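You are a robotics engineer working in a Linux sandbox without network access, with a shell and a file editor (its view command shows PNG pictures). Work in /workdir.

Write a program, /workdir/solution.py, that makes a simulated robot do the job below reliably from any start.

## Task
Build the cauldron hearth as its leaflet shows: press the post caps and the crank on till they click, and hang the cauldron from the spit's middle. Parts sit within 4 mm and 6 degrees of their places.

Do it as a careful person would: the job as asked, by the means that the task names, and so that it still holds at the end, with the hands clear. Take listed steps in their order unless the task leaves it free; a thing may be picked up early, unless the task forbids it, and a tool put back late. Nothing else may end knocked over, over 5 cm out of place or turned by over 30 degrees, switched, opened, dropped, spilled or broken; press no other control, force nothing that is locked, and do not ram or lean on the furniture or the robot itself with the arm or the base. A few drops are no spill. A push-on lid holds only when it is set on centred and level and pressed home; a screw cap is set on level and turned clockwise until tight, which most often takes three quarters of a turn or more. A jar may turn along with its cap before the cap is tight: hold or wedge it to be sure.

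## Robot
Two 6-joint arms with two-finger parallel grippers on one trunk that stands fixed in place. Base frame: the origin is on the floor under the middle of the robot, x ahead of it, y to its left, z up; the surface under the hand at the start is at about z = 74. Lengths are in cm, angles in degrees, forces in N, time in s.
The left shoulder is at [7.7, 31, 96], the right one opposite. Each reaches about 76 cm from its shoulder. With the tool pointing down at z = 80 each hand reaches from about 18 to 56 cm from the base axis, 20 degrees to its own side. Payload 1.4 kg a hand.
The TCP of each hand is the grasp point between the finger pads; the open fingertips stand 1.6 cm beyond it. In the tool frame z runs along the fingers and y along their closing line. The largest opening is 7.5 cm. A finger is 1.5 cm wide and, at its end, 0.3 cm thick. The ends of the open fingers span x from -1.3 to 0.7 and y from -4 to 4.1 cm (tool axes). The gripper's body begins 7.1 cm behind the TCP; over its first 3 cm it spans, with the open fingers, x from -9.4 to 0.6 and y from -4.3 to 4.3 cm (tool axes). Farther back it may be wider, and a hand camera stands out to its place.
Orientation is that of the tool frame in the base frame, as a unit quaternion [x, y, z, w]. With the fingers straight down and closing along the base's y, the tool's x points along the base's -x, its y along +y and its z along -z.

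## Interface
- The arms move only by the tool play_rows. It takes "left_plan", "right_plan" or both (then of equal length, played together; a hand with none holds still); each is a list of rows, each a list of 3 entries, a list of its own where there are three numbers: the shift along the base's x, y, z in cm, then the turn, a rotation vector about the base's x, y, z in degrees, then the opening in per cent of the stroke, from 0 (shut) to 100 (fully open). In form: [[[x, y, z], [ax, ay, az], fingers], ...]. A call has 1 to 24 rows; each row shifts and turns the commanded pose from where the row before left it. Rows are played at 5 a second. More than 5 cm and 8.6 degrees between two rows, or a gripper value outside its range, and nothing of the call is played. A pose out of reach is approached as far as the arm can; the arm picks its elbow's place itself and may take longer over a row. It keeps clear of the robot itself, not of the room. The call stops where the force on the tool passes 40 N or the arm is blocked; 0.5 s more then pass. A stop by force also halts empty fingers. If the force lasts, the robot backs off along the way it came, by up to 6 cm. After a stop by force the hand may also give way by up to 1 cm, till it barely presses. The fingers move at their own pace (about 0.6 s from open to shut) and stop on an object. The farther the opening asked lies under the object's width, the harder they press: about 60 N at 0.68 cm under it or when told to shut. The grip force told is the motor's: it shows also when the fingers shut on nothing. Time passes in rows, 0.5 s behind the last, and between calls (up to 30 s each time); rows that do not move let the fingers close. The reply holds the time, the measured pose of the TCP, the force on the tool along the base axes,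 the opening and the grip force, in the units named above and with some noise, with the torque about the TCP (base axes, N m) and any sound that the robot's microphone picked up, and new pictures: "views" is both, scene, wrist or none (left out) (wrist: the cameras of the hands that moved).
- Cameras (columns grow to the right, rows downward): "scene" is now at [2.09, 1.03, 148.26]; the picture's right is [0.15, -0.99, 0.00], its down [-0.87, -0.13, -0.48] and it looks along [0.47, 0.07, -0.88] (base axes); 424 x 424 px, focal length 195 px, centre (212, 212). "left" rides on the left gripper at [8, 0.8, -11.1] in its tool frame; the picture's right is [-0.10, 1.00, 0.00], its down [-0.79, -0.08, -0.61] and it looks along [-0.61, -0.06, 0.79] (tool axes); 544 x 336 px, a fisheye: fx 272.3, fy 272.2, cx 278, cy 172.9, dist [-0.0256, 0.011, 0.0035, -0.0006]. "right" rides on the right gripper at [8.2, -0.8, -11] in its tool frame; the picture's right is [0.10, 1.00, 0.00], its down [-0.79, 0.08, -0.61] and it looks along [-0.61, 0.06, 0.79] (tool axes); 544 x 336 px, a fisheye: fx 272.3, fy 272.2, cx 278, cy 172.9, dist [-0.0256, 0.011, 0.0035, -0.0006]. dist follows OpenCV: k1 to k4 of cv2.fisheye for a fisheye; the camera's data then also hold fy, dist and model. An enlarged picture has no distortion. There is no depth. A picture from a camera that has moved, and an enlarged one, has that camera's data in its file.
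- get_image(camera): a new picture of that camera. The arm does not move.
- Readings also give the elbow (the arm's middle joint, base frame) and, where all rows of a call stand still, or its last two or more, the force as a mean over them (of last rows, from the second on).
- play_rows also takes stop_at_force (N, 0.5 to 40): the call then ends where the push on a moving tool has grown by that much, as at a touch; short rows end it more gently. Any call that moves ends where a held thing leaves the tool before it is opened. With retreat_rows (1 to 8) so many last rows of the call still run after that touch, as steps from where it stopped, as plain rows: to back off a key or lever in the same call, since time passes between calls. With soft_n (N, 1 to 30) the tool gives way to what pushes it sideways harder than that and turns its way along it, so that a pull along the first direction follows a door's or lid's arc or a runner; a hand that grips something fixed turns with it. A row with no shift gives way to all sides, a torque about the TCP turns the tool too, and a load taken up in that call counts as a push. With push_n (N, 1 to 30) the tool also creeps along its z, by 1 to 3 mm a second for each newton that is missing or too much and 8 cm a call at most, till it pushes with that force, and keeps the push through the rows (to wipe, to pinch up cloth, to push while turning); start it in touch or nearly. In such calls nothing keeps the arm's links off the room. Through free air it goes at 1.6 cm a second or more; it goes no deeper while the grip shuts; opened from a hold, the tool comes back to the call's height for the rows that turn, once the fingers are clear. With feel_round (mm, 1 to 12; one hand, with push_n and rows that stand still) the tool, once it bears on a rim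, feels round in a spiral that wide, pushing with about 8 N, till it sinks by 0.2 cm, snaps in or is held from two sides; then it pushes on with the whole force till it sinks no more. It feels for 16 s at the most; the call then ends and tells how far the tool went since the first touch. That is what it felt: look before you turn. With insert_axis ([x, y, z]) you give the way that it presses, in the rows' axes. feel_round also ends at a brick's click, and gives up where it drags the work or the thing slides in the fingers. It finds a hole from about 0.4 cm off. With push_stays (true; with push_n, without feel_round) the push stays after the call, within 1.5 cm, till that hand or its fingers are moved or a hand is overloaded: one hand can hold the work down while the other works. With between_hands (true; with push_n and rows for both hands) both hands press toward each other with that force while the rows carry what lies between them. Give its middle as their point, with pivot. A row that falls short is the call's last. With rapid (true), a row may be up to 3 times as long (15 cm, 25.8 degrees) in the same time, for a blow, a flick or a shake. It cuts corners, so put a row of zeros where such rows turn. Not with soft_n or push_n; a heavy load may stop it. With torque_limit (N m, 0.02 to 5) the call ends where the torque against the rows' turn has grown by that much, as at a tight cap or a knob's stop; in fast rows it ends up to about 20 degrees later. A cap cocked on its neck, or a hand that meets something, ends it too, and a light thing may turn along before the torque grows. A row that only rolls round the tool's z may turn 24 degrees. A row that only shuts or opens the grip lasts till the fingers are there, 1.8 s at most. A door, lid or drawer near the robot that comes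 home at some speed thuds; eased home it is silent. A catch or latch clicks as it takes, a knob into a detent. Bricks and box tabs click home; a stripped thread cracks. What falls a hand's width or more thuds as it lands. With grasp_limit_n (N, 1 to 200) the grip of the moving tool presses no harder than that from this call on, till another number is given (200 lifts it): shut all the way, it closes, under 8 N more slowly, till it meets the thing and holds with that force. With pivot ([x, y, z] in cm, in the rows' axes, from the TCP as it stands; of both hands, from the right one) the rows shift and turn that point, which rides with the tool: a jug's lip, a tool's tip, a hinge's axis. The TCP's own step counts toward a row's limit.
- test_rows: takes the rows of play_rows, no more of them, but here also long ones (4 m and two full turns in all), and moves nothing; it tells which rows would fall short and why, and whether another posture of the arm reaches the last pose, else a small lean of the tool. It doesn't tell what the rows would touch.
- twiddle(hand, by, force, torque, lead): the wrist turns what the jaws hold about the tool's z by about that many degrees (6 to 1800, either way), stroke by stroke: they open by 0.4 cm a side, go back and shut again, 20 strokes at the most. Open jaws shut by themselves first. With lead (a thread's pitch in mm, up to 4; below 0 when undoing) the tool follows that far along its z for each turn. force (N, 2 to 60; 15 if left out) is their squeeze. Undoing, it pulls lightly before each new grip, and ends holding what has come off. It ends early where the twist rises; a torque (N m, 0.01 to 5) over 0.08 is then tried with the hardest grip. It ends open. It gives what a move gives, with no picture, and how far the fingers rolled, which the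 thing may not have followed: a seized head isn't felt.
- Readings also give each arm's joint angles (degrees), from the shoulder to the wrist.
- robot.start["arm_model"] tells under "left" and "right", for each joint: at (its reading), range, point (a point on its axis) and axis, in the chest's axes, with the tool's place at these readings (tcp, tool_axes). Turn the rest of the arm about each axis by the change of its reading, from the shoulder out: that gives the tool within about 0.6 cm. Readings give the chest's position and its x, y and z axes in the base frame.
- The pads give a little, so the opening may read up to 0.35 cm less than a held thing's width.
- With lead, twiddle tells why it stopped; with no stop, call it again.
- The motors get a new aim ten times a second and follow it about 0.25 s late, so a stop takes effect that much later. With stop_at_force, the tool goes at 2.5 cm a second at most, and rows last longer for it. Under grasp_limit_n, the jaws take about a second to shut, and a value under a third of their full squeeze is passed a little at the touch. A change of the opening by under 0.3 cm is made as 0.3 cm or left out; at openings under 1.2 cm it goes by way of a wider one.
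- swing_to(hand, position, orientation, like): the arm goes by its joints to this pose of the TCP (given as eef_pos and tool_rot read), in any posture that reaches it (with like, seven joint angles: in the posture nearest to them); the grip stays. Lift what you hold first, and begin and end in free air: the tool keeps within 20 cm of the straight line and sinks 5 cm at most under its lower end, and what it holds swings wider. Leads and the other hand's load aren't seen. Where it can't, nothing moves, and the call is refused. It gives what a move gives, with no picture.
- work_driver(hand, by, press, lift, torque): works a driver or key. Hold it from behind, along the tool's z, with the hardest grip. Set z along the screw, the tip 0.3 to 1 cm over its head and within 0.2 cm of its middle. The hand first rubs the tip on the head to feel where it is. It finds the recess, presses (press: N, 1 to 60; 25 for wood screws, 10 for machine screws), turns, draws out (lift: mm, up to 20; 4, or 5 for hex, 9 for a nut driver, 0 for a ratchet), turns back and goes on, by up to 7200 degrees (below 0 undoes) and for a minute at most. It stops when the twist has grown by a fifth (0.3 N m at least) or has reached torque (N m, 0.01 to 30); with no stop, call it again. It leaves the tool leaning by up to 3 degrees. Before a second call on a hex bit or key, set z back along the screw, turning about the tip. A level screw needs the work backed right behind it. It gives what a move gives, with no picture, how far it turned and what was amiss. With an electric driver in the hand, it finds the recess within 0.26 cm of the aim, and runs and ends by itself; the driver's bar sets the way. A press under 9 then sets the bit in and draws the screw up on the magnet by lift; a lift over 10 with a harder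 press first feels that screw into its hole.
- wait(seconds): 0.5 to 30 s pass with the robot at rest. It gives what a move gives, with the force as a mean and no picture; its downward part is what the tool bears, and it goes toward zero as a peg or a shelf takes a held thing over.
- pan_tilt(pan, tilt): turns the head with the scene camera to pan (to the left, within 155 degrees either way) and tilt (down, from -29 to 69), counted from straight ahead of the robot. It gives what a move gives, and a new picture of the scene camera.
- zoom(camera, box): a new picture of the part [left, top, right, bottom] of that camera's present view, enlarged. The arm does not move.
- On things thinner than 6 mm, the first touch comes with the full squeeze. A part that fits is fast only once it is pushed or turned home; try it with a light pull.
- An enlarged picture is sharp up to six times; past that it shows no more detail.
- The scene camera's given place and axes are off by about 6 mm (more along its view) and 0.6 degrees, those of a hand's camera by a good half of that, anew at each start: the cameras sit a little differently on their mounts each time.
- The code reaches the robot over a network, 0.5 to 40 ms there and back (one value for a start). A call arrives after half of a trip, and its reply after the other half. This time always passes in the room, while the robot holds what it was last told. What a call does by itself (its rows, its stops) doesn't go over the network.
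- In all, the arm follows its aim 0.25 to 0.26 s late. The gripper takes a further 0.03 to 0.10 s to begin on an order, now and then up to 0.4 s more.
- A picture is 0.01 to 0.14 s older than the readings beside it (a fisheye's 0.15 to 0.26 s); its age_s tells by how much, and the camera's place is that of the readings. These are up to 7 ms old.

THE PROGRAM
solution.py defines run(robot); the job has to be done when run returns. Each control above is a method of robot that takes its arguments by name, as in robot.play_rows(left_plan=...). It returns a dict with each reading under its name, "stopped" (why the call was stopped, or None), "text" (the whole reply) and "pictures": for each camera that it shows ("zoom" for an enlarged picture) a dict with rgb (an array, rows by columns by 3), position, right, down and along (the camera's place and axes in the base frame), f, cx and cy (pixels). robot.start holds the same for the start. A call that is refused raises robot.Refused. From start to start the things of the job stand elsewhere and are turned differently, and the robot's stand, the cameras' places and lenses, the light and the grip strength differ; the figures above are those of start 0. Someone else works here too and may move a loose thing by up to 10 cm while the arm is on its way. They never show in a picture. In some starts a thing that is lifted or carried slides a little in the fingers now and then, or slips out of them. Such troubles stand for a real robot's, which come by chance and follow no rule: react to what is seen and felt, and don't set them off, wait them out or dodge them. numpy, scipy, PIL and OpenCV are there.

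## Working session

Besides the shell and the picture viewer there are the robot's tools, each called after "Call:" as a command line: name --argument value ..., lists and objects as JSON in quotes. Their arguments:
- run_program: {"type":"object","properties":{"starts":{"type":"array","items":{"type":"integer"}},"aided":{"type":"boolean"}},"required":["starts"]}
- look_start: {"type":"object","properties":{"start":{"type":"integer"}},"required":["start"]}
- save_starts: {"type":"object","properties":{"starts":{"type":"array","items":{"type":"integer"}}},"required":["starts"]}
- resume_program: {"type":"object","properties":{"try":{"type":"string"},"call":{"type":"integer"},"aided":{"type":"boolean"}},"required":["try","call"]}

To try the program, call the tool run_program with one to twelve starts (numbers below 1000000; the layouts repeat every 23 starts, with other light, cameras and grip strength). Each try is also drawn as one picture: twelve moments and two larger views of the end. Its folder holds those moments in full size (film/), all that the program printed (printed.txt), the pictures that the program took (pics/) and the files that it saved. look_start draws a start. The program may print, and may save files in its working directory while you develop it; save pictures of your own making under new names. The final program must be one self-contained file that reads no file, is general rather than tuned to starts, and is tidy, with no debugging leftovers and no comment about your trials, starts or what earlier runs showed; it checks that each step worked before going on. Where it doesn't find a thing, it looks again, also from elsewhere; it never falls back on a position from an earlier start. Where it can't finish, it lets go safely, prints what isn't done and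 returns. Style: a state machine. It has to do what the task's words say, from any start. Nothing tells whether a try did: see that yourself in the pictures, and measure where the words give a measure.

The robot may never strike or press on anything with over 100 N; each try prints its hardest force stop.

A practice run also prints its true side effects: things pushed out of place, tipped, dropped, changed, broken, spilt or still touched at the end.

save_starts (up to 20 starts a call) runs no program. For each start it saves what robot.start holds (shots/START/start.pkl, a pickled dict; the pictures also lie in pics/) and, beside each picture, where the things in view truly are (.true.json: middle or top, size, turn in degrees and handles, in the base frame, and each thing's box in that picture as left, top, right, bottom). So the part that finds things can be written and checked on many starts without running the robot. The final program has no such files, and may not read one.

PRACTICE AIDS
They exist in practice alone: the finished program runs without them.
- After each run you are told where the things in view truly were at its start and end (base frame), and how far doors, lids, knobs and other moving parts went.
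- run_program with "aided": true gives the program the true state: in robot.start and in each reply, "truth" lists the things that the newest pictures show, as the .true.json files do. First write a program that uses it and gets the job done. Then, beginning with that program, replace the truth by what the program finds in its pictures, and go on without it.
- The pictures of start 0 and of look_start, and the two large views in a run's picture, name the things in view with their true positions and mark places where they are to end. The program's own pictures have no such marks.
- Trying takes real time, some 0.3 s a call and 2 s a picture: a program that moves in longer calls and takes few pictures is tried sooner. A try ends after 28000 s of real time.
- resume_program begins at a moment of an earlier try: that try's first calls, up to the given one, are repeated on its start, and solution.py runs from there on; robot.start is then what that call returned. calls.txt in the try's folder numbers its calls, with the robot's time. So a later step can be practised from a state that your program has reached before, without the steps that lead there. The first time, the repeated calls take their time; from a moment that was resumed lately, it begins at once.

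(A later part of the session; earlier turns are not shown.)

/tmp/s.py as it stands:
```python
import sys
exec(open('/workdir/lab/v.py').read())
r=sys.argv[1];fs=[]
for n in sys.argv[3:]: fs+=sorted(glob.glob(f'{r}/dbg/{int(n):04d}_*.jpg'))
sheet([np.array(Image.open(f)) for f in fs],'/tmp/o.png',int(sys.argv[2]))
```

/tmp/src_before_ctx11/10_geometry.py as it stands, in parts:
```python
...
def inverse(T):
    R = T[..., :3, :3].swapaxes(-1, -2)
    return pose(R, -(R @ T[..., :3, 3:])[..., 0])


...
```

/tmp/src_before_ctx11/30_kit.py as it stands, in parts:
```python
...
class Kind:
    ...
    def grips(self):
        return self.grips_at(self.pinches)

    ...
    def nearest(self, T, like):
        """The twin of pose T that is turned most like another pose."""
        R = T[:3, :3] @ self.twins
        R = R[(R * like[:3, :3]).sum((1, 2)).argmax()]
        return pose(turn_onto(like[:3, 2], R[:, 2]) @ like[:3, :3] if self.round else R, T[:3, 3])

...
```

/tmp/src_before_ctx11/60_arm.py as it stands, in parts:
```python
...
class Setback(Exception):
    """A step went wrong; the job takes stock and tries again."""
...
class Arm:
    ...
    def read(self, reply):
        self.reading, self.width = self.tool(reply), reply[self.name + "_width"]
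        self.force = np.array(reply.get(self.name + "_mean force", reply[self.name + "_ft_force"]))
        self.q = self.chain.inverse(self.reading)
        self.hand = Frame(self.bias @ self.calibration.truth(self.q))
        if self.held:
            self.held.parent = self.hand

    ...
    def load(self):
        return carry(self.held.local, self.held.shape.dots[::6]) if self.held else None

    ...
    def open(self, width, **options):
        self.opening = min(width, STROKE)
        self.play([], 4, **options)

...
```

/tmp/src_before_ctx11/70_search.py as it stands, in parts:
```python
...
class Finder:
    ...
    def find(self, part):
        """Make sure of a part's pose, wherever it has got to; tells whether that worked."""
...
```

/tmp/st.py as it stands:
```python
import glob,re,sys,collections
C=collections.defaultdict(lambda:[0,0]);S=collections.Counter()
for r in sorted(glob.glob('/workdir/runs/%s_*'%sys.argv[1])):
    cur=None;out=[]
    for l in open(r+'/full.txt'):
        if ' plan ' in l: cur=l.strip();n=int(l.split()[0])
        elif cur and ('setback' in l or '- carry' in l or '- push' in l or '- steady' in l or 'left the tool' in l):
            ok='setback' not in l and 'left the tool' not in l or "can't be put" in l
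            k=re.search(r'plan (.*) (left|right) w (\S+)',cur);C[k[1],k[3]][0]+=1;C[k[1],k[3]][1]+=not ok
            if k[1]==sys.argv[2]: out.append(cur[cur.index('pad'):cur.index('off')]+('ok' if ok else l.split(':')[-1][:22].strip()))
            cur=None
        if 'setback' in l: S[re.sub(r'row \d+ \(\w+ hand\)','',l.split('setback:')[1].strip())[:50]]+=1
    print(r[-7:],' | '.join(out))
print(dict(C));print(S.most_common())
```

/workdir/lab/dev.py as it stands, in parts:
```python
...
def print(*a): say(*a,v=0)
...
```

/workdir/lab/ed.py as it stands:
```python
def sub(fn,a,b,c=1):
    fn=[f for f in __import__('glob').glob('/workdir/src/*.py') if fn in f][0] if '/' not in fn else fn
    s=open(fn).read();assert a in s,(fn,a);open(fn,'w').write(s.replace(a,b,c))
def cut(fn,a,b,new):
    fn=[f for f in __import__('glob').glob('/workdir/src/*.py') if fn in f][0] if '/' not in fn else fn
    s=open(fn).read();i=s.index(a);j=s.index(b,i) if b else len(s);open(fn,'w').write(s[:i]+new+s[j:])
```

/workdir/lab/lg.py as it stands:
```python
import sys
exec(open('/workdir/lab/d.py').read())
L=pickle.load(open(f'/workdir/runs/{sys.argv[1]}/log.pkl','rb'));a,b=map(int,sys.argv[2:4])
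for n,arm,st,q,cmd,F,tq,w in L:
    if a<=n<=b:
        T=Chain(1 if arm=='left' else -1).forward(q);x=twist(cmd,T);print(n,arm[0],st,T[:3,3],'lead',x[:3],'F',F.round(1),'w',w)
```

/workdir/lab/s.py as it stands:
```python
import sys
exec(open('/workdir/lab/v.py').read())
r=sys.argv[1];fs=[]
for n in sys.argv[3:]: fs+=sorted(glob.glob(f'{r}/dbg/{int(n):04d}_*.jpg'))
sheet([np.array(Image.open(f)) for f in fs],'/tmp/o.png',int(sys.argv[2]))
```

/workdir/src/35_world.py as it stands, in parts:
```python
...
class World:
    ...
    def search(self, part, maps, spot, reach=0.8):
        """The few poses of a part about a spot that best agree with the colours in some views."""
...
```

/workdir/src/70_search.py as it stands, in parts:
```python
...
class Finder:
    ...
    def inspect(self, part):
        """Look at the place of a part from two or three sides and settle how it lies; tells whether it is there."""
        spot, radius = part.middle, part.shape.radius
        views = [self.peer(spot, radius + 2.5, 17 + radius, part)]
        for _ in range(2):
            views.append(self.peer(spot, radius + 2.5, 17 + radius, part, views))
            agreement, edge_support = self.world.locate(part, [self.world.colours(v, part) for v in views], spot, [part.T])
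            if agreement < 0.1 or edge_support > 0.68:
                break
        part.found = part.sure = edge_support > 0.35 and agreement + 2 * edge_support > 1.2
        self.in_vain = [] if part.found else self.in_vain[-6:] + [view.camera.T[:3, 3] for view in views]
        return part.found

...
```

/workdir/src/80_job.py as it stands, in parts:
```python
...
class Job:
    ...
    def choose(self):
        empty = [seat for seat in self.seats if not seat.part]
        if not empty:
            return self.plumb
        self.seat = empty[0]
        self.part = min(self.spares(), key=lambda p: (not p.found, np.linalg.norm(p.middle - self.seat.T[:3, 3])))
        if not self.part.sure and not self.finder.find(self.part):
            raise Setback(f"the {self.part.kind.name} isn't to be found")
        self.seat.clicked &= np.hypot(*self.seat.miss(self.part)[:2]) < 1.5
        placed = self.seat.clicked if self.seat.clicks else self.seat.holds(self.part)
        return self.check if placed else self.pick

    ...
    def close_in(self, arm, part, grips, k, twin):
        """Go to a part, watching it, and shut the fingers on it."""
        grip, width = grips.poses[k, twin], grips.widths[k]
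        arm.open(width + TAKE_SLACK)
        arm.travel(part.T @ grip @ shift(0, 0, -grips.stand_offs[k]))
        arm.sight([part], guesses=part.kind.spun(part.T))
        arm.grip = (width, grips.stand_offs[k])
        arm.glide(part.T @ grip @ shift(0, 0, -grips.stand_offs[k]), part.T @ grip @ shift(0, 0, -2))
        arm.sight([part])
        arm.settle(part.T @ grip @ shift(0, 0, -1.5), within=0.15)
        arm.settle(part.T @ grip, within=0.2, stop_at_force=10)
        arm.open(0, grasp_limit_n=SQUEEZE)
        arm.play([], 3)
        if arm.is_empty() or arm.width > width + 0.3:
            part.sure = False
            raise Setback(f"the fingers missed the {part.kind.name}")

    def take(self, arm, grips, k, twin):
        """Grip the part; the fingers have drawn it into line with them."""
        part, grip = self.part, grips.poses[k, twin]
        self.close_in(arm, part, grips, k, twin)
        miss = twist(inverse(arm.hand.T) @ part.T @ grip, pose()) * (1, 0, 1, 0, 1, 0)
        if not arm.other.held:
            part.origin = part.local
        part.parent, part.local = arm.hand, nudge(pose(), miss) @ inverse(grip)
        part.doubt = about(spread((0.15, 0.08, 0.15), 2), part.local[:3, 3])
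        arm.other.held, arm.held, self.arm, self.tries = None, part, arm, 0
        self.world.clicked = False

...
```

```bash
cd /workdir; awk '$1>=140 && $1<=560' runs/038_start122/full.txt | grep -v " guess \| at \| cal " | cut -c1-170 | head -90
```

```text
142 - release 2s
143 see ring [0.92 0.74] h 0.06 p 0.07 0.1 e [0.05 -0.01 -0.01] tilt 0.1/0 ray 0.2%
143 miss [0.01 0.12 0.12]
143 placed ring miss [0.01 0.12 0.12] true off [0. 0.1 0.] 302s
143 - choose 0s
143 plan log left w 5.40 pad [0. 0.4 -0.] z [0. 0. -1.] off 3.00
146 see log [0.99 0.91] h 0.12 p 0.11 2.1 e [0.03 0.17 0.05] tilt 90.4/90 ray -0.1%
148 see log [0.92 0.87] h 0.05 p 0.02 0.7 e [0.03 0.18 0.06] tilt 90.6/90 ray -0.2%
153 - pick 15s
154 see log [0.89 0.97] h 0.05 p 0.15 0.4 e [0.08 0.2 -0.08] tilt 90.1/90 ray 0.8%
155 - carry 3s
157 see log [0.85 0.98] h 0.09 p 0.06 0.2 e [0.06 0.09 -0.06] tilt 90.2/90 ray 0.5%
159 see log [0.85 0.98] h 0.07 p 0.01 0.2 e [0.1 0.06 -0.03] tilt 90.2/90 ray 0.5%
164 see log [0.86 0.98] h 0.05 p 0.01 0.0 e [0.03 0.1 -0.02] tilt 90.1/90 ray 0.2%
166 - insert 8s
170 see log [0.84 0.98] h 0.07 p 0.00 0.2 e [0.1 0.15 -0.08] tilt 89.9/91 ray 0.8%
174 - push 5s
177 - release 2s
178 see log [0.88 0.99] h 0.04 p 0.02 0.3 e [-0.02 0.09 0.17] tilt 89.9/90 ray -1.0%
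178 miss [0.17 0.67 0.34]
178 placed log miss [0.17 0.67 0.34] true off [-0.6 -0.2 -0.] 336s
178 - choose 0s
178 plan log left w 5.40 pad [0. 0.4 -0.] z [0. 0. -1.] off 3.00
181 see log [0.99 0. ] h 0.03 p 0.00 0.0 e [0. 9.58 -0. ] tilt 90.0/90 ray -2.5%
181 setback: the log isn't where it was
181 - recover 0s
182 > heard: thud
185 inspect log False [-0.98 0. ] [29.6 2.5 75.6] e [0. 9.58 -0. ] tilt 90.0/90 ray -33.1%
196 inspect log True [0.1 0.58] [35.2 -1. 76.7] e [5.58 6.09 1.07] tilt 89.0/90 ray -5.9%
196 - choose 38s
196 - pick 40s
199 see log [0.98 0.93] h 0.18 p 0.06 2.1 e [-0.09 0.08 0.06] tilt 89.8/90 ray -0.6%
201 see log [0.95 0.88] h 0.05 p 0.03 0.6 e [-0.1 0.09 0.08] tilt 89.6/90 ray -0.8%
206 - clear_away 12s
207 see log [0.97 0.97] h 0.02 p 0.17 0.1 e [-0.05 -0. -0.03] tilt 89.7/90 ray -0.0%
209 see log [0. 0.99] h 0.00 p 0.11 0.4 e [-0.25 -0.14 -0.04] tilt 90.7/89 ray 0.4%
214 - set_down 102s
214 - choose 0s
214 plan log left w 5.40 pad [-0.3 0.1 -0.] z [0.6 -0. -0.8] off 3.00
218 see log [0.9 0.6] h 0.08 p 0.07 1.4 e [-3.86 -9.83 -1.16] tilt 89.7/90 ray -12.3%
220 see log [0.91 0.63] h 0.10 p 0.01 1.1 e [-3.87 -9.83 -1.17] tilt 89.6/90 ray -12.9%
228 setback: the fingers missed the log
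232 - recover 4s
236 inspect log False [-0.21 0.51] [35.9 -1.7 76.3] e [-3.34 -10.53 -1.5] tilt 89.9/90 ray 43.6%
249 inspect log False [-0.2 0.53] [35. -1.4 77.] e [-4.19 -10.25 -0.78] tilt 90.5/90 ray 11.9%
269 inspect log True [0.1 0.57] [35.1 0.6 77.2] e [-4.14 -8.29 -0.65] tilt 89.6/90 ray -31.2%
269 - choose 118s
269 plan log left w 5.40 pad [0. 0.4 -0.] z [0.5 0. -0.9] off 3.00
272 see log [0.91 0.49] h 0.16 p 0.59 0.8 e [-4.37 -7.8 -0.91] tilt 89.8/90 ray -17.1%
274 see log [0.9 0.5] h 0.08 p 0.03 1.2 e [-4.36 -7.82 -0.93] tilt 89.8/90 ray -17.3%
279 setback: the fingers missed the log
282 - recover 1s
286 inspect log False [-0.16 0.39] [35. 1. 76.1] e [-4.18 -7.83 -1.66] tilt 90.5/90 ray 34.7%
297 inspect log False [-0.03 0.57] [34.5 -2.1 78.2] e [-4.74 -10.96 0.41] tilt 88.9/90 ray 11.4%
331 inspect log False [-0.45 0.41] [46.2 -10.5 77.1] e [8.31 11.89 1.5] tilt 89.8/90 ray -9.1%
335 inspect log False [-0.45 0.2] [42.8 -10.5 77.1] e [4.85 11.88 1.47] tilt 90.5/90 ray -12.0%
348 inspect log False [-0.35 0.41] [34.6 -5.2 76.5] e [-4.63 -14.04 -1.32] tilt 90.0/90 ray 16.9%
354 inspect log False [-0.37 0.05] [48.4 18.7 75.7] e [9.17 9.85 -2.05] tilt 92.1/90 ray 21.8%
361 inspect log False [-0.15 0.37] [35.1 2.6 76.3] e [-4.15 -6.21 -1.49] tilt 90.9/90 ray 7.1%
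370 inspect log False [-0.37 0.15] [34.7 10.9 77.2] e [-4.46 2.01 -0.62] tilt 99.3/90 ray -11.8%
393 inspect log False [-0.49 0.16] [38.1 -10.4 76.7] e [0.22 11.95 1.06] tilt 87.8/90 ray -15.1%
400 inspect log False [-0.09 0.43] [39.7 15.3 77.] e [0.46 6.5 -0.83] tilt 90.4/90 ray 6.6%
417 inspect log False [-0.59 0.18] [49. -31.3 76.5] e [11.11 -8.9 0.95] tilt 35.7/90 ray 13.0%
424 inspect log False [-0.28 0.42] [43.9 -10.4 77.1] e [5.98 11.92 1.45] tilt 89.5/90 ray -11.2%
431 inspect log False [-0.5 0.39] [45.7 15.3 77.4] e [6.45 6.46 -0.37] tilt 90.3/90 ray 24.2%
438 inspect log False [0.09 0.39] [35. -3. 75.9] e [-4.22 -11.8 -1.93] tilt 89.5/90 ray 14.6%
445 inspect log False [-0.12 0.09] [34.6 7.4 77.1] e [-4.6 -1.44 -0.69] tilt 96.6/90 ray -1.6%
453 inspect log False [-0.03 0.58] [42.1 15.2 76.9] e [2.87 6.38 -0.92] tilt 90.3/90 ray -3.8%
453 setback: the log isn't to be found
453 - recover 0s
459 inspect log True [0.77 0.9] [37.6 -22.5 75.7] e [-0.31 -0.1 0.1] tilt 90.3/90 ray -0.1%
459 - choose 11s
459 plan log right w 5.40 pad [-0.1 0.3 -0.] z [0. -0. -1.] off 3.00
463 see log [0. 0.94] h 0.02 p 0.06 1.6 e [-0.3 -0.05 0.12] tilt 89.8/90 ray -0.9%
465 see log [0. 0.94] h 0.04 p 0.05 0.7 e [-0.31 -0. 0.12] tilt 89.9/90 ray -1.0%
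472 - pick 27s
473 see log [0. 0.97] h 0.02 p 0.15 0.7 e [-0.28 -0.12 0.11] tilt 90.4/90 ray -0.6%
474 - carry 3s
476 see log [0.91 0.99 0.89] h 0.05 p 0.10 0.4 e [0.1 0.16 -0.07] tilt 89.8/91 ray 0.9%
478 see log [0.91 0.98 0.82] h 0.03 p 0.02 0.0 e [0.09 0.13 -0.02] tilt 90.0/90 ray 0.6%
483 see log [0.9 0.99 0.92] h 0.08 p 0.00 0.1 e [0.08 0.12 -0.09] tilt 89.8/91 ray 0.9%
488 - insert 9s
491 see log [0.88 0.91 0.91] h 0.07 p 0.02 0.1 e [0.11 0.08 -0.06] tilt 89.4/91 ray 0.9%
491 setback: the log has gone past its opening
493 - recover 2s
494 see log [0.89 0.95] h 0.12 p 0.05 0.7 e [0.09 0.08 -0.03] tilt 89.2/91 ray 0.7%
495 - carry 2s
497 see log [0.89 0.99 0.92] h 0.13 p 0.05 0.4 e [0.06 0.19 -0.05] tilt 89.8/90 ray 0.6%
499 see log [0.89 0.99 0.9] h 0.26 p 0.00 0.1 e [0.1 0.15 -0.11] tilt 89.8/90 ray 1.1%
503 see log [0.87 0.98 0.89] h 0.11 p 0.00 0.2 e [0.14 0.09 -0.04] tilt 90.1/90 ray 1.0%
```

```bash
cd /workdir && python3 lab/s.py runs/038_start122 4 146 178 181 185 196 218; ls runs/038_start122/film; python3 lab/lg.py 038_start122 176 186
```

```text
00_0s.png
01_108s.png
02_239s.png
03_641s.png
04_1108s.png
05_1702s.png
06_2334s.png
07_3190s.png
08_3925s.png
09_4834s.png
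10_5648s.png
11_6741s.png
0 176 l release [39.29 8.2 79.3] lead [0.05 0.09 0.14] F [1. -0.5 -0.1] w 6.11
0 177 l release [39.27 8.23 81.89] lead [0.03 0.05 0.63] F [0.5 0. -0.4] w 6.11
0 179 l pick [39.32 8.22 81.96] lead [-0.02 0.06 0.56] F [0.7 -0.3 -0.5] w 6.78
0 180 l pick [29.14 1.44 80.08] lead [0.06 0.2 0.32] F [0.5 -0.8 0.] w 6.78
0 182 l choose [28.82 0.87 83.25] lead [-0.04 0.08 0.41] F [1. -1.2 -0.2] w 6.78
0 184 l choose [31.5 3.77 83.35] lead [-0.03 0.11 -0.08] F [-0.6 0.2 0.1] w 6.78
0 186 l choose [25.94 41.37 101.05] lead [-0.16 -0.07 -0.05] F [-0.8 -0.3 -0.9] w 6.78
```

View /tmp/o.png

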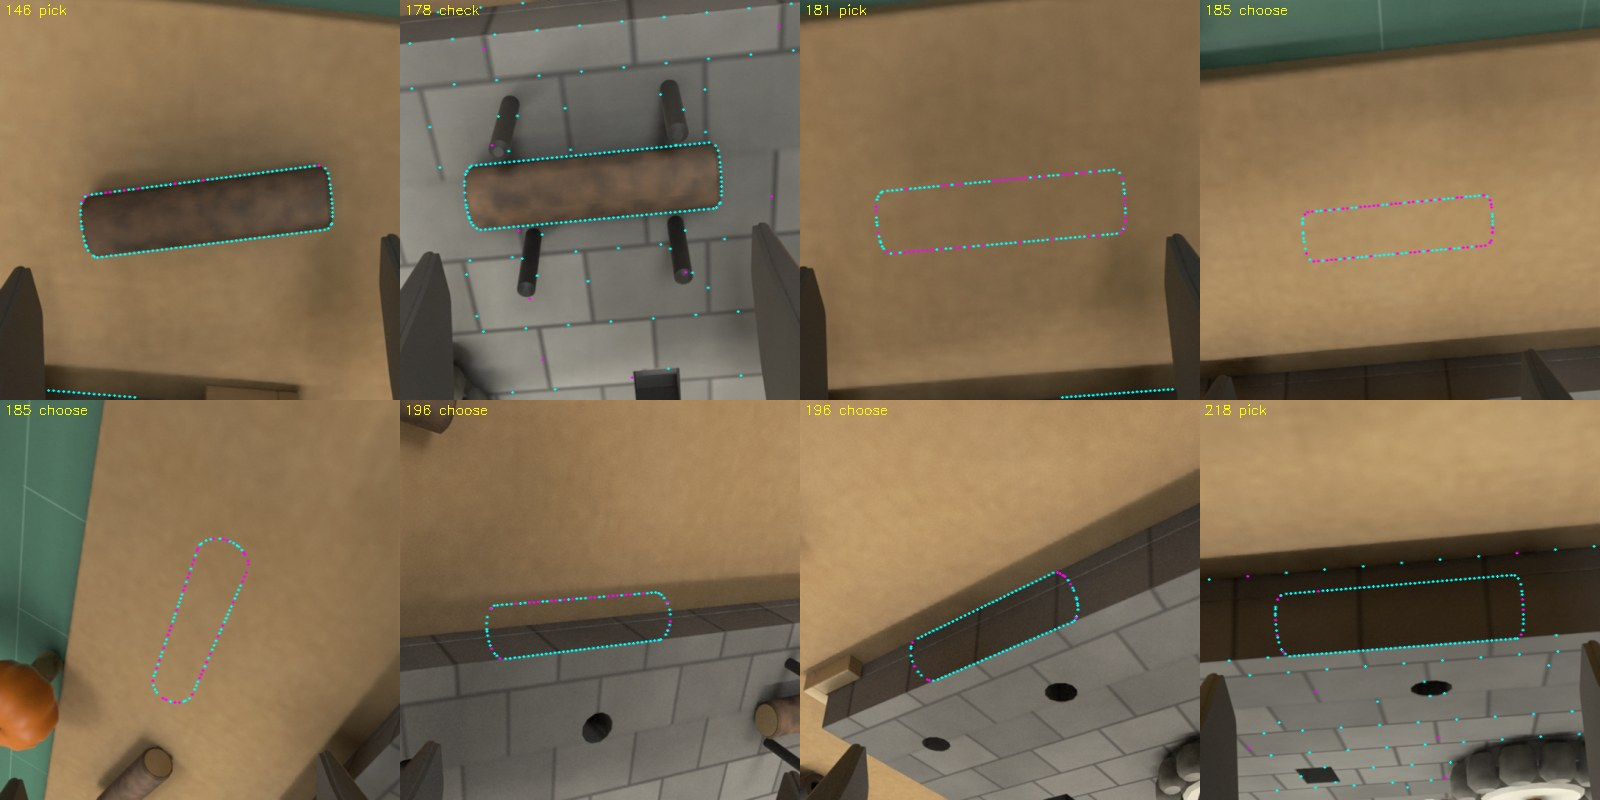

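```bash
cd /workdir && python3 - <<'E'
import glob,re,numpy as np
R=[]
for r in sorted(glob.glob('runs/03[3-8]_*')):
    for l in open(r+'/full.txt'):
        m=re.match(r'(\d+) inspect (.*) (True|False) \[(.*?)\] \[(.*?)\] e \[(.*?)\] tilt (\S+)/(\S+)',l)
        if m:
            a,s=map(float,m[4].split());e=np.linalg.norm(list(map(float,m[6].split())))
            R.append((r[5:],m[1],m[2],m[3],a,s,e,m[7],m[8]))
print(len(R))
for x in sorted(R,key=lambda x:x[4]+2*x[5]):
    if x[3]=='True' and (x[4]+2*x[5]<1.85 or x[6]>1.2 or x[4]<0.3) or x[3]=='False' and x[6]<1.2: print(*x[:6],'%.1f'%x[6],*x[7:])
E
```

```text
532
036_start100 1196 pumpkin False -0.33 0.14 0.4 91.4 122
036_start100 661 pumpkin False -0.31 0.14 0.3 90.1 122
036_start100 769 pumpkin False -0.32 0.15 0.5 93.0 122
036_start100 61 pumpkin False -0.37 0.18 0.4 84.8 122
036_start100 1083 pumpkin False -0.31 0.17 0.5 92.8 122
038_start122 1716 log False 0.1 0.0 0.3 89.8 90
038_start122 1062 log False 0.12 0.0 0.2 90.2 90
038_start122 1375 log False 0.13 0.0 0.1 90.5 90
038_start122 1314 log False 0.14 0.0 0.1 90.1 90
038_start122 2001 log False 0.14 0.0 0.2 90.1 90
038_start122 2306 log False 0.14 0.0 0.1 90.0 90
038_start122 1977 log False 0.15 0.0 0.1 90.2 90
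038_start122 2073 log False 0.15 0.0 0.9 91.7 90
036_start100 873 pumpkin False -0.19 0.18 0.2 122.2 122
036_start100 446 pumpkin False -0.17 0.19 0.2 123.6 122
036_start100 976 pumpkin False -0.17 0.19 0.2 121.0 122
036_start100 72 pumpkin False -0.19 0.2 0.2 119.3 122
037_start116 986 little gear False 0.18 0.4 1.0 92.6 90
036_start100 550 pumpkin False -0.07 0.53 0.3 123.0 122
037_start116 806 little gear False -0.05 0.53 1.0 91.0 90
037_start116 845 little gear False 0.25 0.4 0.5 122.2 90
037_start116 941 little gear False 0.1 0.48 0.9 86.2 90
037_start116 962 little gear False 0.19 0.46 1.0 99.7 90
037_start116 889 little gear False 0.28 0.45 0.4 80.4 90
038_start122 269 log True 0.1 0.57 9.3 89.6 90
038_start122 196 log True 0.1 0.58 8.3 89.0 90
038_start122 1131 log True 0.14 0.56 11.6 89.7 90
037_start102 450 cap True 0.48 0.41 0.4 145.2 0
033_start55 688 little gear True 0.16 0.68 0.2 84.9 90
037_start102 78 cauldron True 0.47 0.59 0.3 0.3 0
033_start55 435 spit True 0.3 0.68 0.4 88.9 91
037_start116 163 flame True 0.22 0.73 1.8 89.7 90
033_start55 427 spit True 0.43 0.66 0.3 89.5 91
034_start92 715 crank True 0.36 0.73 0.2 90.2 90
034_start94 724 little gear True 0.28 0.81 0.1 90.3 90
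036_start102 58 toadstool True 0.27 0.83 0.5 0.1 0
033_start51 651 little gear True 0.2 0.87 0.3 90.7 90
034_start93 658 little gear True 0.18 0.9 0.1 89.7 90
033_start51 634 little gear True 0.23 0.88 0.4 89.9 90
033_start51 600 little gear True 0.26 0.87 0.3 90.4 90
033_start55 671 little gear True 0.24 0.88 0.1 89.6 90
033_start51 583 little gear True 0.27 0.87 0.3 90.6 90
033_start51 617 little gear True 0.28 0.87 0.3 90.6 90
038_start122 57 toadstool True 0.29 0.92 0.1 0.1 0
033_start77 56 toadstool True 0.52 0.9 2.9 0.8 0
033_start77 60 pumpkin True 0.57 0.91 2.9 123.2 122
033_start77 221 log True 0.75 0.94 3.0 90.1 90
```

```bash
cd /workdir && awk '$1>=520 && $1<=560' runs/038_start124/full.txt | grep -v " guess \| cal " | cut -c1-150 | head -24; echo; awk '$1>=615 && $1<=660' runs/038_start126/full.txt | grep -v " guess \| cal " | cut -c1-150 | head -24; python3 /tmp/st.py '038' 'little gear' | cut -c1-900
```

```text
520 at [0.01 -3.4 0.08] [0.1 -0. 0.] F [0. -0.1 -0.3] w 5.00
521 see big gear [0.84 0.85 0.7] h 0.02 p 0.00 0.0 e [0.01 0.01 0. ] tilt 90.1/90 ray 0.0%
522 at [-0.04 -3.23 -0. ] [-0.1 0. 0.1] F [-1.2 -1. -0.9] w 5.00
523 at [0.06 -0.86 0.01] [0.2 0. 0.3] F [-0.7 -0.7 -0.6] w 5.00
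523 - insert 10s
524 at [0.03 0.07 0. ] [0.6 -0. 0.3] F [-1.2 -1.5 -1.3] w 5.00
525 at [0. 1.04 0.03] [0.6 -0. 0.3] F [-1.7 -1.2 -0.9] w 5.00
526 at [0.09 1.39 -0.01] [0.5 -0. 0.3] F [0.1 -0.7 0.2] w 5.00
527 at [0.21 1.06 -0.02] [0.1 -0. -0.2] F [1.1 0.2 0.4] w 5.00
527 - push 5s
528 at [0.21 1.07 -0.03] [-0.1 0. -0.1] F [-1.2 -1.1 -0.5] w 5.00
530 - release 2s
531 see big gear [0.87 0.85 0.96] h 0.20 p 0.22 0.3 e [0.09 -0.09 0.1] tilt 89.8/90 ray -0.7%
531 miss [-0.03 0.03 0.44]
531 placed big gear miss [-0.03 0.03 0.44] true off [-0.1 0.1 -0.1] 800s
531 - choose 0s
531 plan little gear right w 3.43 pad [-0.3 0. 0.5] z [0. 0.2 -1.] off 4.50
535 see little gear [0. 0.93] h 0.04 p 0.03 0.2 e [-0.11 -0.24 -0.01] tilt 90.3/90 ray 0.3%
535 setback: a pose is out of reach
541 see post [0.92 0.99] h 0.08 p 0.01 0.2 e [0.02 -0. 0.01] tilt 0.1/0 ray -0.0%
543 see post [0.92 0.97] h 0.09 p 0.00 0.3 e [0.07 -0.02 0.01] tilt 0.1/0 ray 0.2%
543 - recover 8s
543 - choose 0s
543 plan little gear right w 3.43 pad [-0.3 0. 0.5] z [0. 0.3 -0.9] off 3.00

615 see big gear [0.91 0.83 0.87] h 0.11 p 0.00 0.1 e [0.26 0.07 0.06] tilt 90.1/90 ray 0.2%
616 at [0.03 -4.14 0.01] [0. 0. 0.1] F [-1.7 -0.7 -1.1] w 4.99
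617 see big gear [0.9 0.82 0.92] h 0.03 p 0.01 0.1 e [0.24 0.1 0.07] tilt 90.0/90 ray 0.2%
618 at [0.06 -3.43 -0.1] [0.1 0. -0.] F [-1.9 -1.2 -1.] w 4.99
619 at [0.11 -3.43 0.01] [0.1 0. -0.] F [0.4 0. -1.1] w 4.99
620 see big gear [0.91 0.83 0.9] h 0.05 p 0.00 0.0 e [0.16 0.07 0.06] tilt 90.0/90 ray 0.1%
621 at [0. -3.2 -0.02] [-0.2 -0. 0.1] F [-1.3 -0.6 -0.6] w 4.99
622 at [0.04 -3.18 0.01] [-0.1 -0. 0.] F [-1.6 -0.9 -1.1] w 4.99
623 at [0.05 -0.89 0.02] [0.6 0. 0.3] F [-1.1 -0.6 -1.2] w 4.99
623 - insert 11s
624 at [0.09 0.04 0.07] [0.8 0. 0.5] F [-1.5 -0.6 -0.8] w 4.99
625 at [0.01 0.97 0.06] [0.9 0. 0.4] F [-1.9 -0.6 -0.9] w 4.99
626 at [0.02 1.25 0.02] [0.4 0. 0.5] F [-0.2 -0.7 -0.7] w 4.99
627 at [-0.06 0.75 0.02] [-0. -0. 0.] F [0.8 0.4 -0.2] w 4.99
627 - push 5s
628 at [-0.04 0.82 0.04] [-0.1 -0. 0.] F [1.1 0.1 -0.3] w 4.99
630 - release 2s
631 see big gear [0.89 0.85 0.82] h 0.05 p 0.04 0.2 e [0.11 0.05 0.06] tilt 90.1/90 ray -0.0%
631 miss [-0.02 0.05 0.27]
631 placed big gear miss [-0.02 0.05 0.27] true off [-0.1 -0. -0.1] 905s
631 - choose 0s
631 plan little gear right w 3.43 pad [-0.3 0. 0.5] z [-0. 0.2 -1.] off 4.50
635 see little gear [0. 0.9] h 0.00 p 0.00 0.1 e [0.37 0.04 0.04] tilt 90.3/90 ray -0.1%
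635 setback: a pose is out of reach
tart102 pad [-0.3 0. 0.5] z [-0. 0.2 -1.] ok
tart120 pad [-0.3 0. 0.5] z [-0. 0.2 -1.] ok
tart121 pad [-0.3 0. 0.5] z [-0. 0.2 -1.] ok
tart122 
tart123 pad [-0.3 0. 0.5] z [0. 0.2 -1.] ok
tart124 pad [-0.3 0. 0.5] z [0. 0.2 -1.] a pose is out of reac | pad [-0.3 0. 0.5] z [0. 0.3 -0.9] ok
tart125 pad [-0.3 0. 0.5] z [0. 0.2 -1.] ok
tart126 pad [-0.3 0. 0.5] z [-0. 0.2 -1.] a pose is out of reac | pad [-0.3 0. 0.5] z [0. 0.2 -1.] ok
{('flame', '3.55'): [8, 0], ('ring', '5.75'): [8, 0], ('log', '5.40'): [30, 6], ('toadstool', '2.72'): [7, 0], ('pumpkin', '3.35'): [6, 0], ('post', '2.00'): [7, 0], ('post', '1.20'): [7, 0], ('spit', '0.80'): [7, 0], ('cap', '2.00'): [9, 0], ('cap', '2.80'): [8, 0], ('big gear', '5.03'): [7, 0], ('little gear', '3.43'): [9, 2], ('crank', '1.60'): [7, 0], ('cauldron', '0.38'): [5, 0], ('cauldron', '5.62'): [2, 0], ('pumpkin', '1.00'): [1, 0]}
[("the log isn't to be found", 12), ("the cap can't be put on as it is held", 3), ("the log isn't where it was", 3), ('the fingers missed the log', 3), ('a pose is out of reach', 2), ('the log has gone past its opening', 1), ("the log doesn't sit right", 1)]
```

```bash
cd /workdir && sed -n 1,105p src/40_kinematics.py; python3 lab/lg.py 038_start124 532 537;  python3 - <<'E'
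import pickle,numpy as np
L=pickle.load(open('/workdir/runs/038_start124/log.pkl','rb'))
for l in L:
    if 532<=l[0]<=537 or 544<=l[0]<=556: print(l[0],l[3].round(1))
E
```

```text
# ---------------------------------------------------------------- kinematics

DOWN = np.diag([-1.0, 1.0, -1.0])
WRIST = np.array([-4.4, 0.0, -16.63])
UPPER_ARM, FOREARM, WRIST_LINK = 26.4, np.array([24.5, 0.0, 6.0]), 7.4
JOINT_AXES = np.array([EZ, EY, EY, EY, EX, EZ])
CROSS = np.cross(np.eye(3), JOINT_AXES[:, None])
SQUARE = np.array([0.0, 0.0, 90.0, 90.0, 90.0, 0.0])
LOWEST = np.array([-148.0, -88.0, 2.0, -88.0, 2.0, -118.0])
HIGHEST = np.array([173.0, 118.0, 175.0, 88.0, 178.0, 118.0])
# How far (degrees) each joint trails its command by friction, and for each N m of load.
DRAG = np.array([0.12, 0.3, 0.06, 0.08, 0.14, 0.12])
GIVE = np.degrees(1 / np.array([80, 80, 80, 11, 11, 10]))
# The arm counts as blocked when its command leads by more than this (cm at the tool, degrees at a joint).
LONGEST_LEAD = 10.8, 14.0


def aim(yaw=0.0, pitch=0.0, roll=0.0):
    """A tool that points down, pitched away from the robot and turned about the vertical."""
    return turn(EZ, yaw) @ turn(EY, -pitch) @ turn(EX, roll) @ DOWN


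class Chain:
    """Forward and inverse kinematics of one arm; side is 1 for the left one, -1 for the right."""

    def __init__(self, side):
        self.foot = np.array([6.0, 30.0 * side, 96.0])
        self.sense = np.array([-side, 1, 1, 1, side, side], float)

    def links(self, q):
        """A point on each joint's axis, the axes, and the pose of the TCP; for one posture or a stack."""
        a = np.radians((q - SQUARE) * self.sense)[..., None, None] * np.ones((3, 3))
        turns = np.eye(3) + np.sin(a) * CROSS + (1 - np.cos(a)) * (CROSS @ CROSS)
        R, p = np.eye(3), self.foot
        points, axes = np.zeros((2,) + q.shape + (3,))
        for k, step in enumerate((2 * EX, UPPER_ARM * EZ, FOREARM, -WRIST_LINK * EZ, 0 * EZ, -DOWN @ WRIST)):
            points[..., k, :], axes[..., k, :] = p, R @ JOINT_AXES[k] * self.sense[k]
            R = R @ turns[..., k, :, :]
            p = p + R @ step
        return points, axes, pose(R @ DOWN, p)

    def forward(self, q):
        return self.links(q)[2]

    def torques(self, q, point, force):
        """The joints' torques (N m) with which the hand bears with a force at a point."""
        points, axes, _ = self.links(q)
        return np.cross(axes, point - points) @ force / 100

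    def strength(self, q, point, way):
        """The force with which the hand can bear along a way before its command leads too far."""
        lead = GIVE * self.torques(q, point, way)
        cm = np.linalg.norm((self.forward(q + lead) - self.forward(q))[..., :3, 3], axis=-1)
        return np.minimum(LONGEST_LEAD[0] / cm, LONGEST_LEAD[1] / np.abs(lead).max(-1))

    def inverse(self, T):
        """Joint angles for a pose or a stack of poses; not a number where well out of reach."""
        R = T[..., :3, :3]
        w = T[..., :3, 3] + R @ WRIST - self.foot
        swing = np.arctan2(w[..., 1], w[..., 0])
        c, s = np.cos(swing)[..., None], np.sin(swing)[..., None]
        M = R @ DOWN
        out, side, up = c * M[..., 0, :] + s * M[..., 1, :], c * M[..., 1, :] - s * M[..., 0, :], M[..., 2, :]
        pitch = np.arctan2(out[..., 2], up[..., 2])
        lean = np.arcsin(np.clip(-side[..., 2], -1, 1))
        roll = np.arctan2(side[..., 0], side[..., 1])
        x = np.hypot(w[..., 0], w[..., 1]) - 2 + WRIST_LINK * np.sin(pitch)
        z = w[..., 2] + WRIST_LINK * np.cos(pitch)
        lower = np.linalg.norm(FOREARM)
        cosine = (x * x + z * z - UPPER_ARM ** 2 - lower ** 2) / (2 * UPPER_ARM * lower)
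        bend = np.arccos(np.where(np.abs(cosine) < 1.08, np.clip(cosine, -1, 0.99), np.nan))
        shoulder = np.arctan2(x, z) - np.arctan2(lower * np.sin(bend), UPPER_ARM + lower * np.cos(bend))
        elbow = bend - np.arctan2(FOREARM[0], FOREARM[2])
        a = np.stack([swing, shoulder, elbow, pitch - shoulder - elbow, lean, roll], -1)
        q = SQUARE + self.sense * np.degrees(a)
        q[..., 3] = (q[..., 3] + 180) % 360 - 180
        return q


def leeway(q):
    """How far (degrees) a posture keeps from the joints' ends and from a stretched elbow."""
    room = np.minimum(q - LOWEST, HIGHEST - q)
    room[..., 2] = np.minimum(room[..., 2], (q[..., 2] - 27) / 2)
    return np.nan_to_num(room.min(-1), nan=-99.0)


class Calibration:
    """What lies between an arm's readings and the truth, learnt from its camera's views of the slab.

    The unknowns: joint offsets (6), sag under the hand's weight (6), the foot's place and tilt (6)
    and the camera's seat on the hand (6)."""

    PLAY = np.radians([0.13, 0.08, 0.08, 0.14, 0.14, 0.14])

    def __init__(self, chain, mount):
        self.chain, self.seat = chain, mount
        self.x, self.views = np.zeros(24), []
        self.prior = block_diag(np.diag(np.radians([1.5, 1.5, 1.5, 3, 3, 4]) ** 2),
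                                np.diag(np.radians([0.01, 0.2, 0.2, 0.4, 0.4, 0.3]) ** 2),
                                spread(0.8, (0.15, 0.15, 0.01)), spread(0.3, 0.4))
        self.covariance = self.prior.copy()

    @property
    def mount(self):
        return nudge(self.seat, self.x[18:])
0 532 r pick [50.05 -2.43 95.74] lead [0.18 -0.19 0.67] F [-0.2 -0.1 -0.5] w 4.81
0 533 r pick [48.66 -8.68 95.05] lead [ 6.99 -3.7 -12.46] F [-4.5 -2.2 -0.7] w 4.81
0 534 r pick [55.56 -12.17 82.83] lead [0.09 -0.21 -0.24] F [0.2 -0.1 0.2] w 4.81
0 536 r recover [55.53 -12.17 82.75] lead [-0.04 -0.23 -0.23] F [0.8 0.6 0.2] w 4.81
0 537 r recover [55.48 -12.18 82.61] lead [0.01 -0.22 -0.09] F [-0.5 0.1 -0.2] w 5.20
532 [ 33.9  38.7  60.2  55.5  83.3 -56.3]
533 [21.8 43.8 51.1 69.7 82.  21.9]
534 [ 12.6  56.7  57.7  59.6  82.  102.6]
536 [ 12.6  56.5  58.2  59.1  81.9 102.5]
537 [ 12.6  56.5  58.5  59.   81.9 102.9]
544 [-32.    0.3  97.5  81.8  88.1 -12.5]
545 [-29.4  -1.4  97.8  81.5  90.8  -9.4]
546 [ 9.4 54.  70.5 46.6 73.4 99.8]
548 [  9.6  55.8  69.8  45.6  72.6 100.1]
550 [  9.8  56.6  69.9  44.9  72.2 100.3]
551 [ 10.4  58.5  69.8  43.   72.2 100.9]
552 [ 10.4  58.8  69.1  44.8  71.5 100.7]
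553 [ 10.4  58.9  69.1  44.8  71.5 100.7]
554 [ 10.4  56.2  67.5  49.3  71.5 100.5]
556 [ 20.8  26.5 137.  -56.2  87.   97.4]
```

```bash
cd /workdir && python3 - <<'E'
exec(open('/workdir/lab/ed.py').read())
sub('80_','''        """Go to a part, watching it, and shut the fingers on it."""
        grip, width = grips.poses[k, twin], grips.widths[k]
''','''        """Go to a part, watching it, and shut the fingers on it; gives the hand's pose in the part's frame."""
        grip, width, planned = grips.poses[k, twin], grips.widths[k], part.T
''')
sub('80_','''        arm.grip = (width, grips.stand_offs[k])
''','''        grip = inverse(part.T) @ part.kind.nearest(part.T, planned) @ grip
        arm.grip = (width, grips.stand_offs[k])
''')
sub('80_','''            raise Setback(f"the fingers missed the {part.kind.name}")
''','''            raise Setback(f"the fingers missed the {part.kind.name}")
        return grip
''')
sub('80_','''        part, grip = self.part, grips.poses[k, twin]
        self.close_in(arm, part, grips, k, twin)
''','''        part = self.part
        grip = self.close_in(arm, part, grips, k, twin)
''')
sub('80_','''not self.finder.find(self.part):
''','''not self.finder.find(self.part):
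            self.seat.setbacks += 2
''')
sub('70_',"agreement + 2 * edge_support > 1.2\n","agreement + 2 * edge_support > 1.42\n")
E
awk '$1>=470 && $1<=530' runs/038_start122/full.txt | grep -v " guess \| cal " | cut -c1-150 | head -60 | tail -48;  python3 lab/s.py runs/038_start122 4 476 483 491 503 520 526
```

```text
480 at [0.12 0.02 2.65] [-0. 0. 0.1] F [-1.3 -1.6 -0.4] w 5.31
481 at [0.01 -0.11 2.46] [-0.2 0. -0.1] F [1.2 1.4 -0.4] w 5.31
482 at [-0.03 -0. 2.58] [0.2 -0. -0.] F [0.6 1. -0.2] w 5.31
483 see log [0.9 0.99 0.92] h 0.08 p 0.00 0.1 e [0.08 0.12 -0.09] tilt 89.8/91 ray 0.9%
484 at [0.03 0.07 2.48] [0.3 -0. -0.1] F [-1.2 -1.6 -0.1] w 5.31
485 at [0.06 0.1 2.3] [0.1 -0. -0.1] F [-1.4 -1.3 0.2] w 5.31
486 at [0.02 0.07 2.35] [-0. 0. -0.1] F [-0.4 -0.5 -0.2] w 5.31
487 at [0.03 0.07 2.36] [-0. 0. -0.1] F [-0.1 -0.3 -0.2] w 5.31
488 at [-0.1 -0.13 1.2] [0.2 -0. 0.] F [0.5 0.5 2.4] w 5.31
488 - insert 9s
489 at [0.11 -0.06 1.13] [0.2 -0. 0.1] F [1.1 1.2 4.2] w 5.31
490 at [0.08 -0.03 1.17] [0.6 -0. 0.3] F [0.8 1.7 2.4] w 5.31
491 see log [0.88 0.91 0.91] h 0.07 p 0.02 0.1 e [0.11 0.08 -0.06] tilt 89.4/91 ray 0.9%
491 setback: the log has gone past its opening
493 - recover 2s
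494 see log [0.89 0.95] h 0.12 p 0.05 0.7 e [0.09 0.08 -0.03] tilt 89.2/91 ray 0.7%
495 - carry 2s
497 see log [0.89 0.99 0.92] h 0.13 p 0.05 0.4 e [0.06 0.19 -0.05] tilt 89.8/90 ray 0.6%
498 at [-0.38 -0.01 3.25] [0.2 -0. 0.1] F [-1.6 -1.4 0.1] w 5.31
499 see log [0.89 0.99 0.9] h 0.26 p 0.00 0.1 e [0.1 0.15 -0.11] tilt 89.8/90 ray 1.1%
500 at [-0.03 0.12 2.76] [-0.2 0. -0.] F [-1.4 -1.6 0.2] w 5.31
501 at [0.07 -0.02 2.55] [0. -0. -0.] F [1.5 1.9 -0.2] w 5.31
502 at [0.03 -0. 2.5] [-0.1 0. 0.1] F [0.8 1.2 -0.3] w 5.31
503 see log [0.87 0.98 0.89] h 0.11 p 0.00 0.2 e [0.14 0.09 -0.04] tilt 90.1/90 ray 1.0%
504 at [0.03 0.01 2.43] [-0. 0. 0.2] F [0. 0.4 0.1] w 5.31
505 at [-0.15 -0.07 1.01] [-0.2 0. -0.2] F [0.7 0.9 0.4] w 5.31
505 - insert 7s
506 at [-0.04 0.03 0.88] [-0.1 0. -0.2] F [-1.6 -2.3 2.] w 5.31
507 at [-0.02 0.02 0.87] [0. -0. -0.2] F [0.5 0. 2.7] w 5.31
508 see log [0.85 0.96 0.88] h 0.17 p 0.01 0.3 e [0.16 0.09 -0.06] tilt 90.0/90 ray 1.2%
509 at [0.08 -0.04 0.92] [0. -0. -0.4] F [0.4 -0.3 4.2] w 5.31
510 at [0.08 -0.04 0.91] [0.2 -0. -0.1] F [0.3 0.5 5.7] w 5.31
511 at [0.08 -0.01 0.86] [-0.2 0. -0.1] F [-1.7 -1.6 5.6] w 5.31
512 at [0.08 0.03 0.81] [-0.1 0. 0.] F [-0.9 -0.8 8.5] w 5.31
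513 at [0.08 0.05 0.77] [0.1 -0. 0.1] F [-1. -0.4 10.5] w 5.31
514 at [0.09 0.05 0.73] [0.3 -0. 0.1] F [-1.3 -0.6 12.2] w 5.31
515 at [0.05 0.09 0.7] [0.3 -0. 0.1] F [-2.5 -2.5 11.2] w 5.31
516 at [0.08 0.09 0.66] [0.3 -0. 0.1] F [-3.1 -3.5 11.3] w 5.31
516 - push 11s
517 at [0.1 0.09 0.64] [-0. 0. -0.] F [-3.4 -3.1 10.] w 5.31
520 - release 3s
521 see log [0.89 1. 0.74] h 0.07 p 0.06 0.2 e [-0.13 0.04 0.04] tilt 89.6/90 ray -0.8%
524 see log [0.9 0.94 0.9] h 0.13 p 0.13 0.3 e [0. 0.06 -0.04] tilt 89.6/90 ray 0.4%
526 see log [0.85 0.91 0.92] h 0.08 p 0.12 0.7 e [-0.01 -0.02 0.15] tilt 91.7/90 ray -0.8%
526 setback: the log doesn't sit right
526 - recover 0s
526 - choose 0s
526 plan log left w 5.40 pad [0. 0. 0.] z [0.6 -0. -0.8] off 3.00
```

View /tmp/o.png

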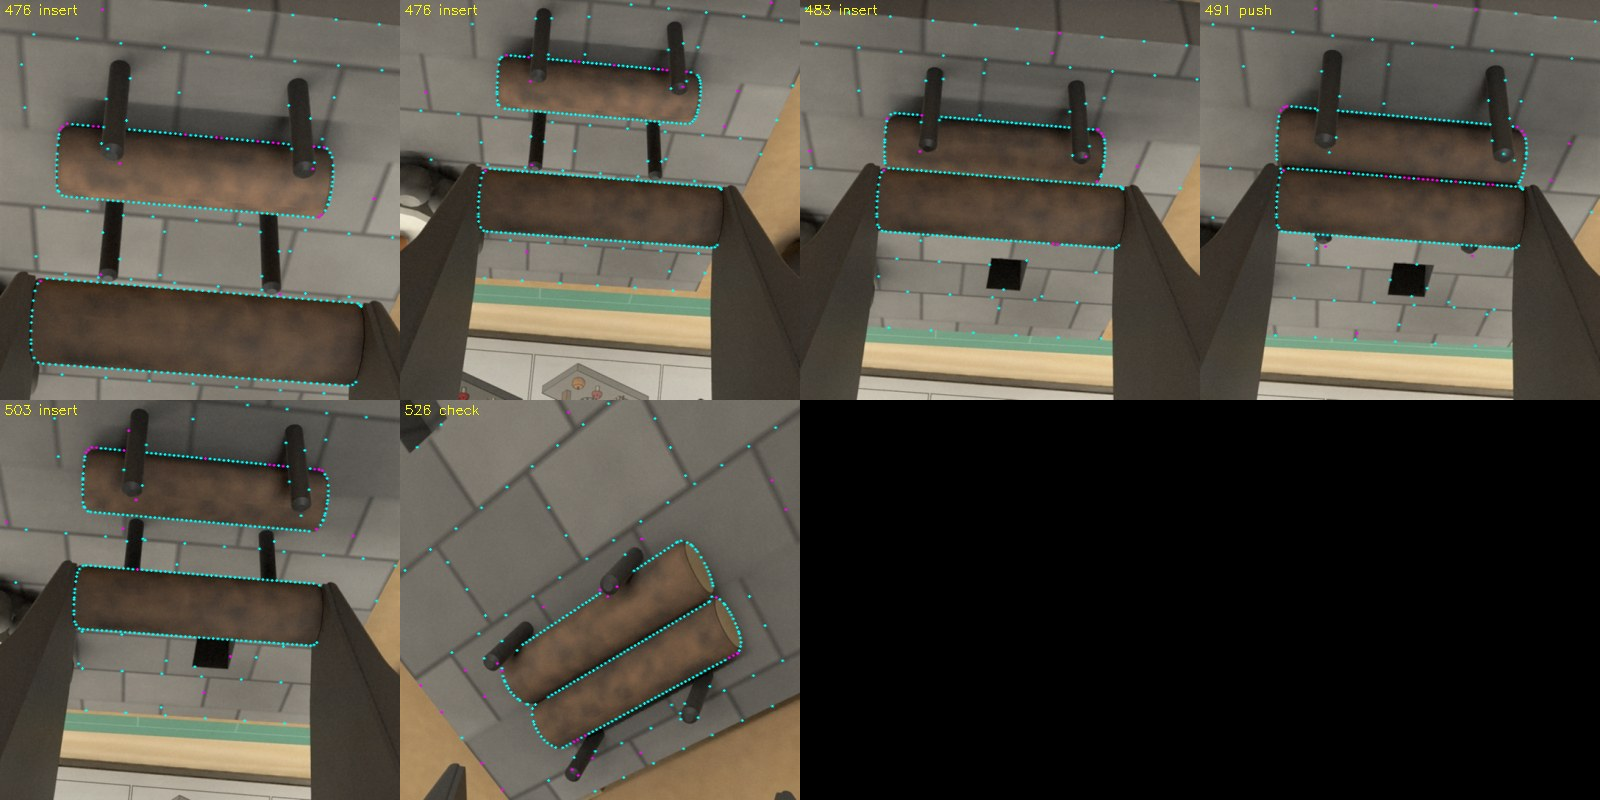

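```bash
cd /workdir && python3 - <<'E'
import glob,re,numpy as np
for r in sorted(glob.glob('runs/03[4-8]_*')):
    L=open(r+'/full.txt').read().split('\n');out=[];F=0;on=False
    for l in L:
        if 'plan log' in l: on=True;F=0
        m=re.search(r' at \[(.*?)\].*F \[(.*?)\]',l)
        if on and m: F=max(F,float(m[2].split()[2]))
        m=re.search(r'placed log miss \[(.*?)\] true off \[(.*?)\]',l)
        if m: out.append('%s|%s F%.0f'%(m[1].split()[1],m[2],F));on=False
    print(r[5:],' ; '.join(out))
E
```

```text
034_start92 0.18|0.1 -0. -0. F0 ; 0.13|0.1 -0. -0. F1 ; 0.04|0.2 -0. -0.1 F1
034_start93 0.41|-0.4 -0.1 -0. F0 ; 0.04|0.1 -0.1 -0. F3 ; 0.06|0.1 0. -0.1 F2
034_start94 0.7|-0.6 -0.1 0. F1 ; 0.18|0. -0.1 0. F10 ; 0.05|0.1 -0. -0. F0
034_start95 0.11|-0.1 -0. 0. F1 ; 0.11|0. -0. 0. F1 ; 0.01|0.2 -0. -0.1 F1
034_start96 0.13|-0. -0.1 0. F1 ; 0.12|0. 0. -0. F1 ; 0.06|0.1 0. -0.1 F1
034_start97 0.12|-0.1 -0.1 0. F0 ; 0.12|-0. -0.1 0. F1 ; 0.06|0.1 -0.1 -0. F1
035_start92 
036_start100 0.14|0. -0.1 -0. F1 ; 0.08|0.1 -0.1 -0. F0 ; 0.03|0.2 -0. -0.1 F2
036_start101 0.72|-0.6 -0.1 -0. F1 ; 0.12|0. -0. -0. F1 ; 0.14|0.1 -0.1 -0.1 F0
036_start102 0.13|0. -0. -0. F2 ; 0.2|0.1 0.1 -0. F1 ; 0.2|0. 0.2 -0.1 F1
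036_start103 0.12|-0. -0.1 0. F1 ; 0.14|0. -0. 0. F1 ; 0.06|0.1 0.1 -0.1 F1
036_start98 1.55|-1.5 -0.2 0. F0 ; 0.21|-1.4 -0.2 0. F1 ; 0.07|0. -0.2 -0.1 F0
036_start99 0.17|0. -0.1 0. F1 ; 0.13|0. -0. 0. F0 ; 0.03|0.1 -0. -0.1 F1
037_start100 0.15|0. -0. -0. F1 ; 0.07|0.1 -0. -0. F1 ; 0.02|0.1 -0. -0.1 F1
037_start102 0.35|-0.2 -0. -0. F1 ; 0.12|0.1 0.1 -0. F1 ; 0.01|0.1 -0. -0.1 F1
037_start103 0.4|-0.3 -0.1 0. F2 ; 0.1|0. -0.1 0. F1 ; 0.1|0.1 0. -0. F1
037_start115 0.37|-0.3 -0. 0. F0 ; 0.12|0.1 -0.1 0. F2 ; 0.03|0.1 -0. -0. F0
037_start116 0.65|-0.5 -0.1 0. F0 ; 0.24|1.3 -0.1 0. F12 ; 0.09|0.1 0. -0.1 F1
037_start117 0.62|-0.5 -0.1 0. F1 ; 0.08|0. -0. 0. F1 ; 0.09|0.1 -0.1 -0. F0
037_start118 0.02|-0.1 -0.2 -0. F2 ; 0.07|0.1 -0.2 -0. F1 ; 0.04|-0. -0.1 -0. F1
037_start119 0.31|-0.2 -0.2 0. F1 ; 0.08|-0. -0.1 0. F1 ; 0.06|0.1 -0.2 -0.1 F0
038_start102 0.16|0. -0. -0. F1 ; 0.12|0.1 -0.1 -0. F1 ; 0.06|0.2 -0.1 -0.1 F1
038_start120 0.14|0.1 -0. 0. F1 ; 0.1|0.1 -0.1 0. F1 ; 0.02|0.1 -0. -0. F0
038_start121 0.15|0. -0.1 -0. F2 ; 0.12|0.1 -0.1 -0. F1 ; 0.08|0.1 0.1 -0.1 F1
038_start122 0.67|-0.6 -0.2 -0. F0 ; 0.13|0.1 -0.1 -0. F2
038_start123 0.09|-0. -0.2 0. F1 ; 0.05|0.1 -0.1 0. F1 ; 0.06|0.1 0. -0. F0
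038_start124 0.14|0.1 -0.2 0. F1 ; 0.04|0.1 -0.1 0. F1 ; 0.03|0.1 -0.1 -0.1 F1
038_start125 0.09|-0. -0.1 -0. F1 ; 0.03|0.1 -0.1 -0. F2 ; 0.11|0.2 -0.2 -0.1 F2
038_start126 0.27|-0. -0.2 0. F1 ; 0.07|0.2 0. 0. F0 ; 0.05|0.2 0.1 -0. F2
```

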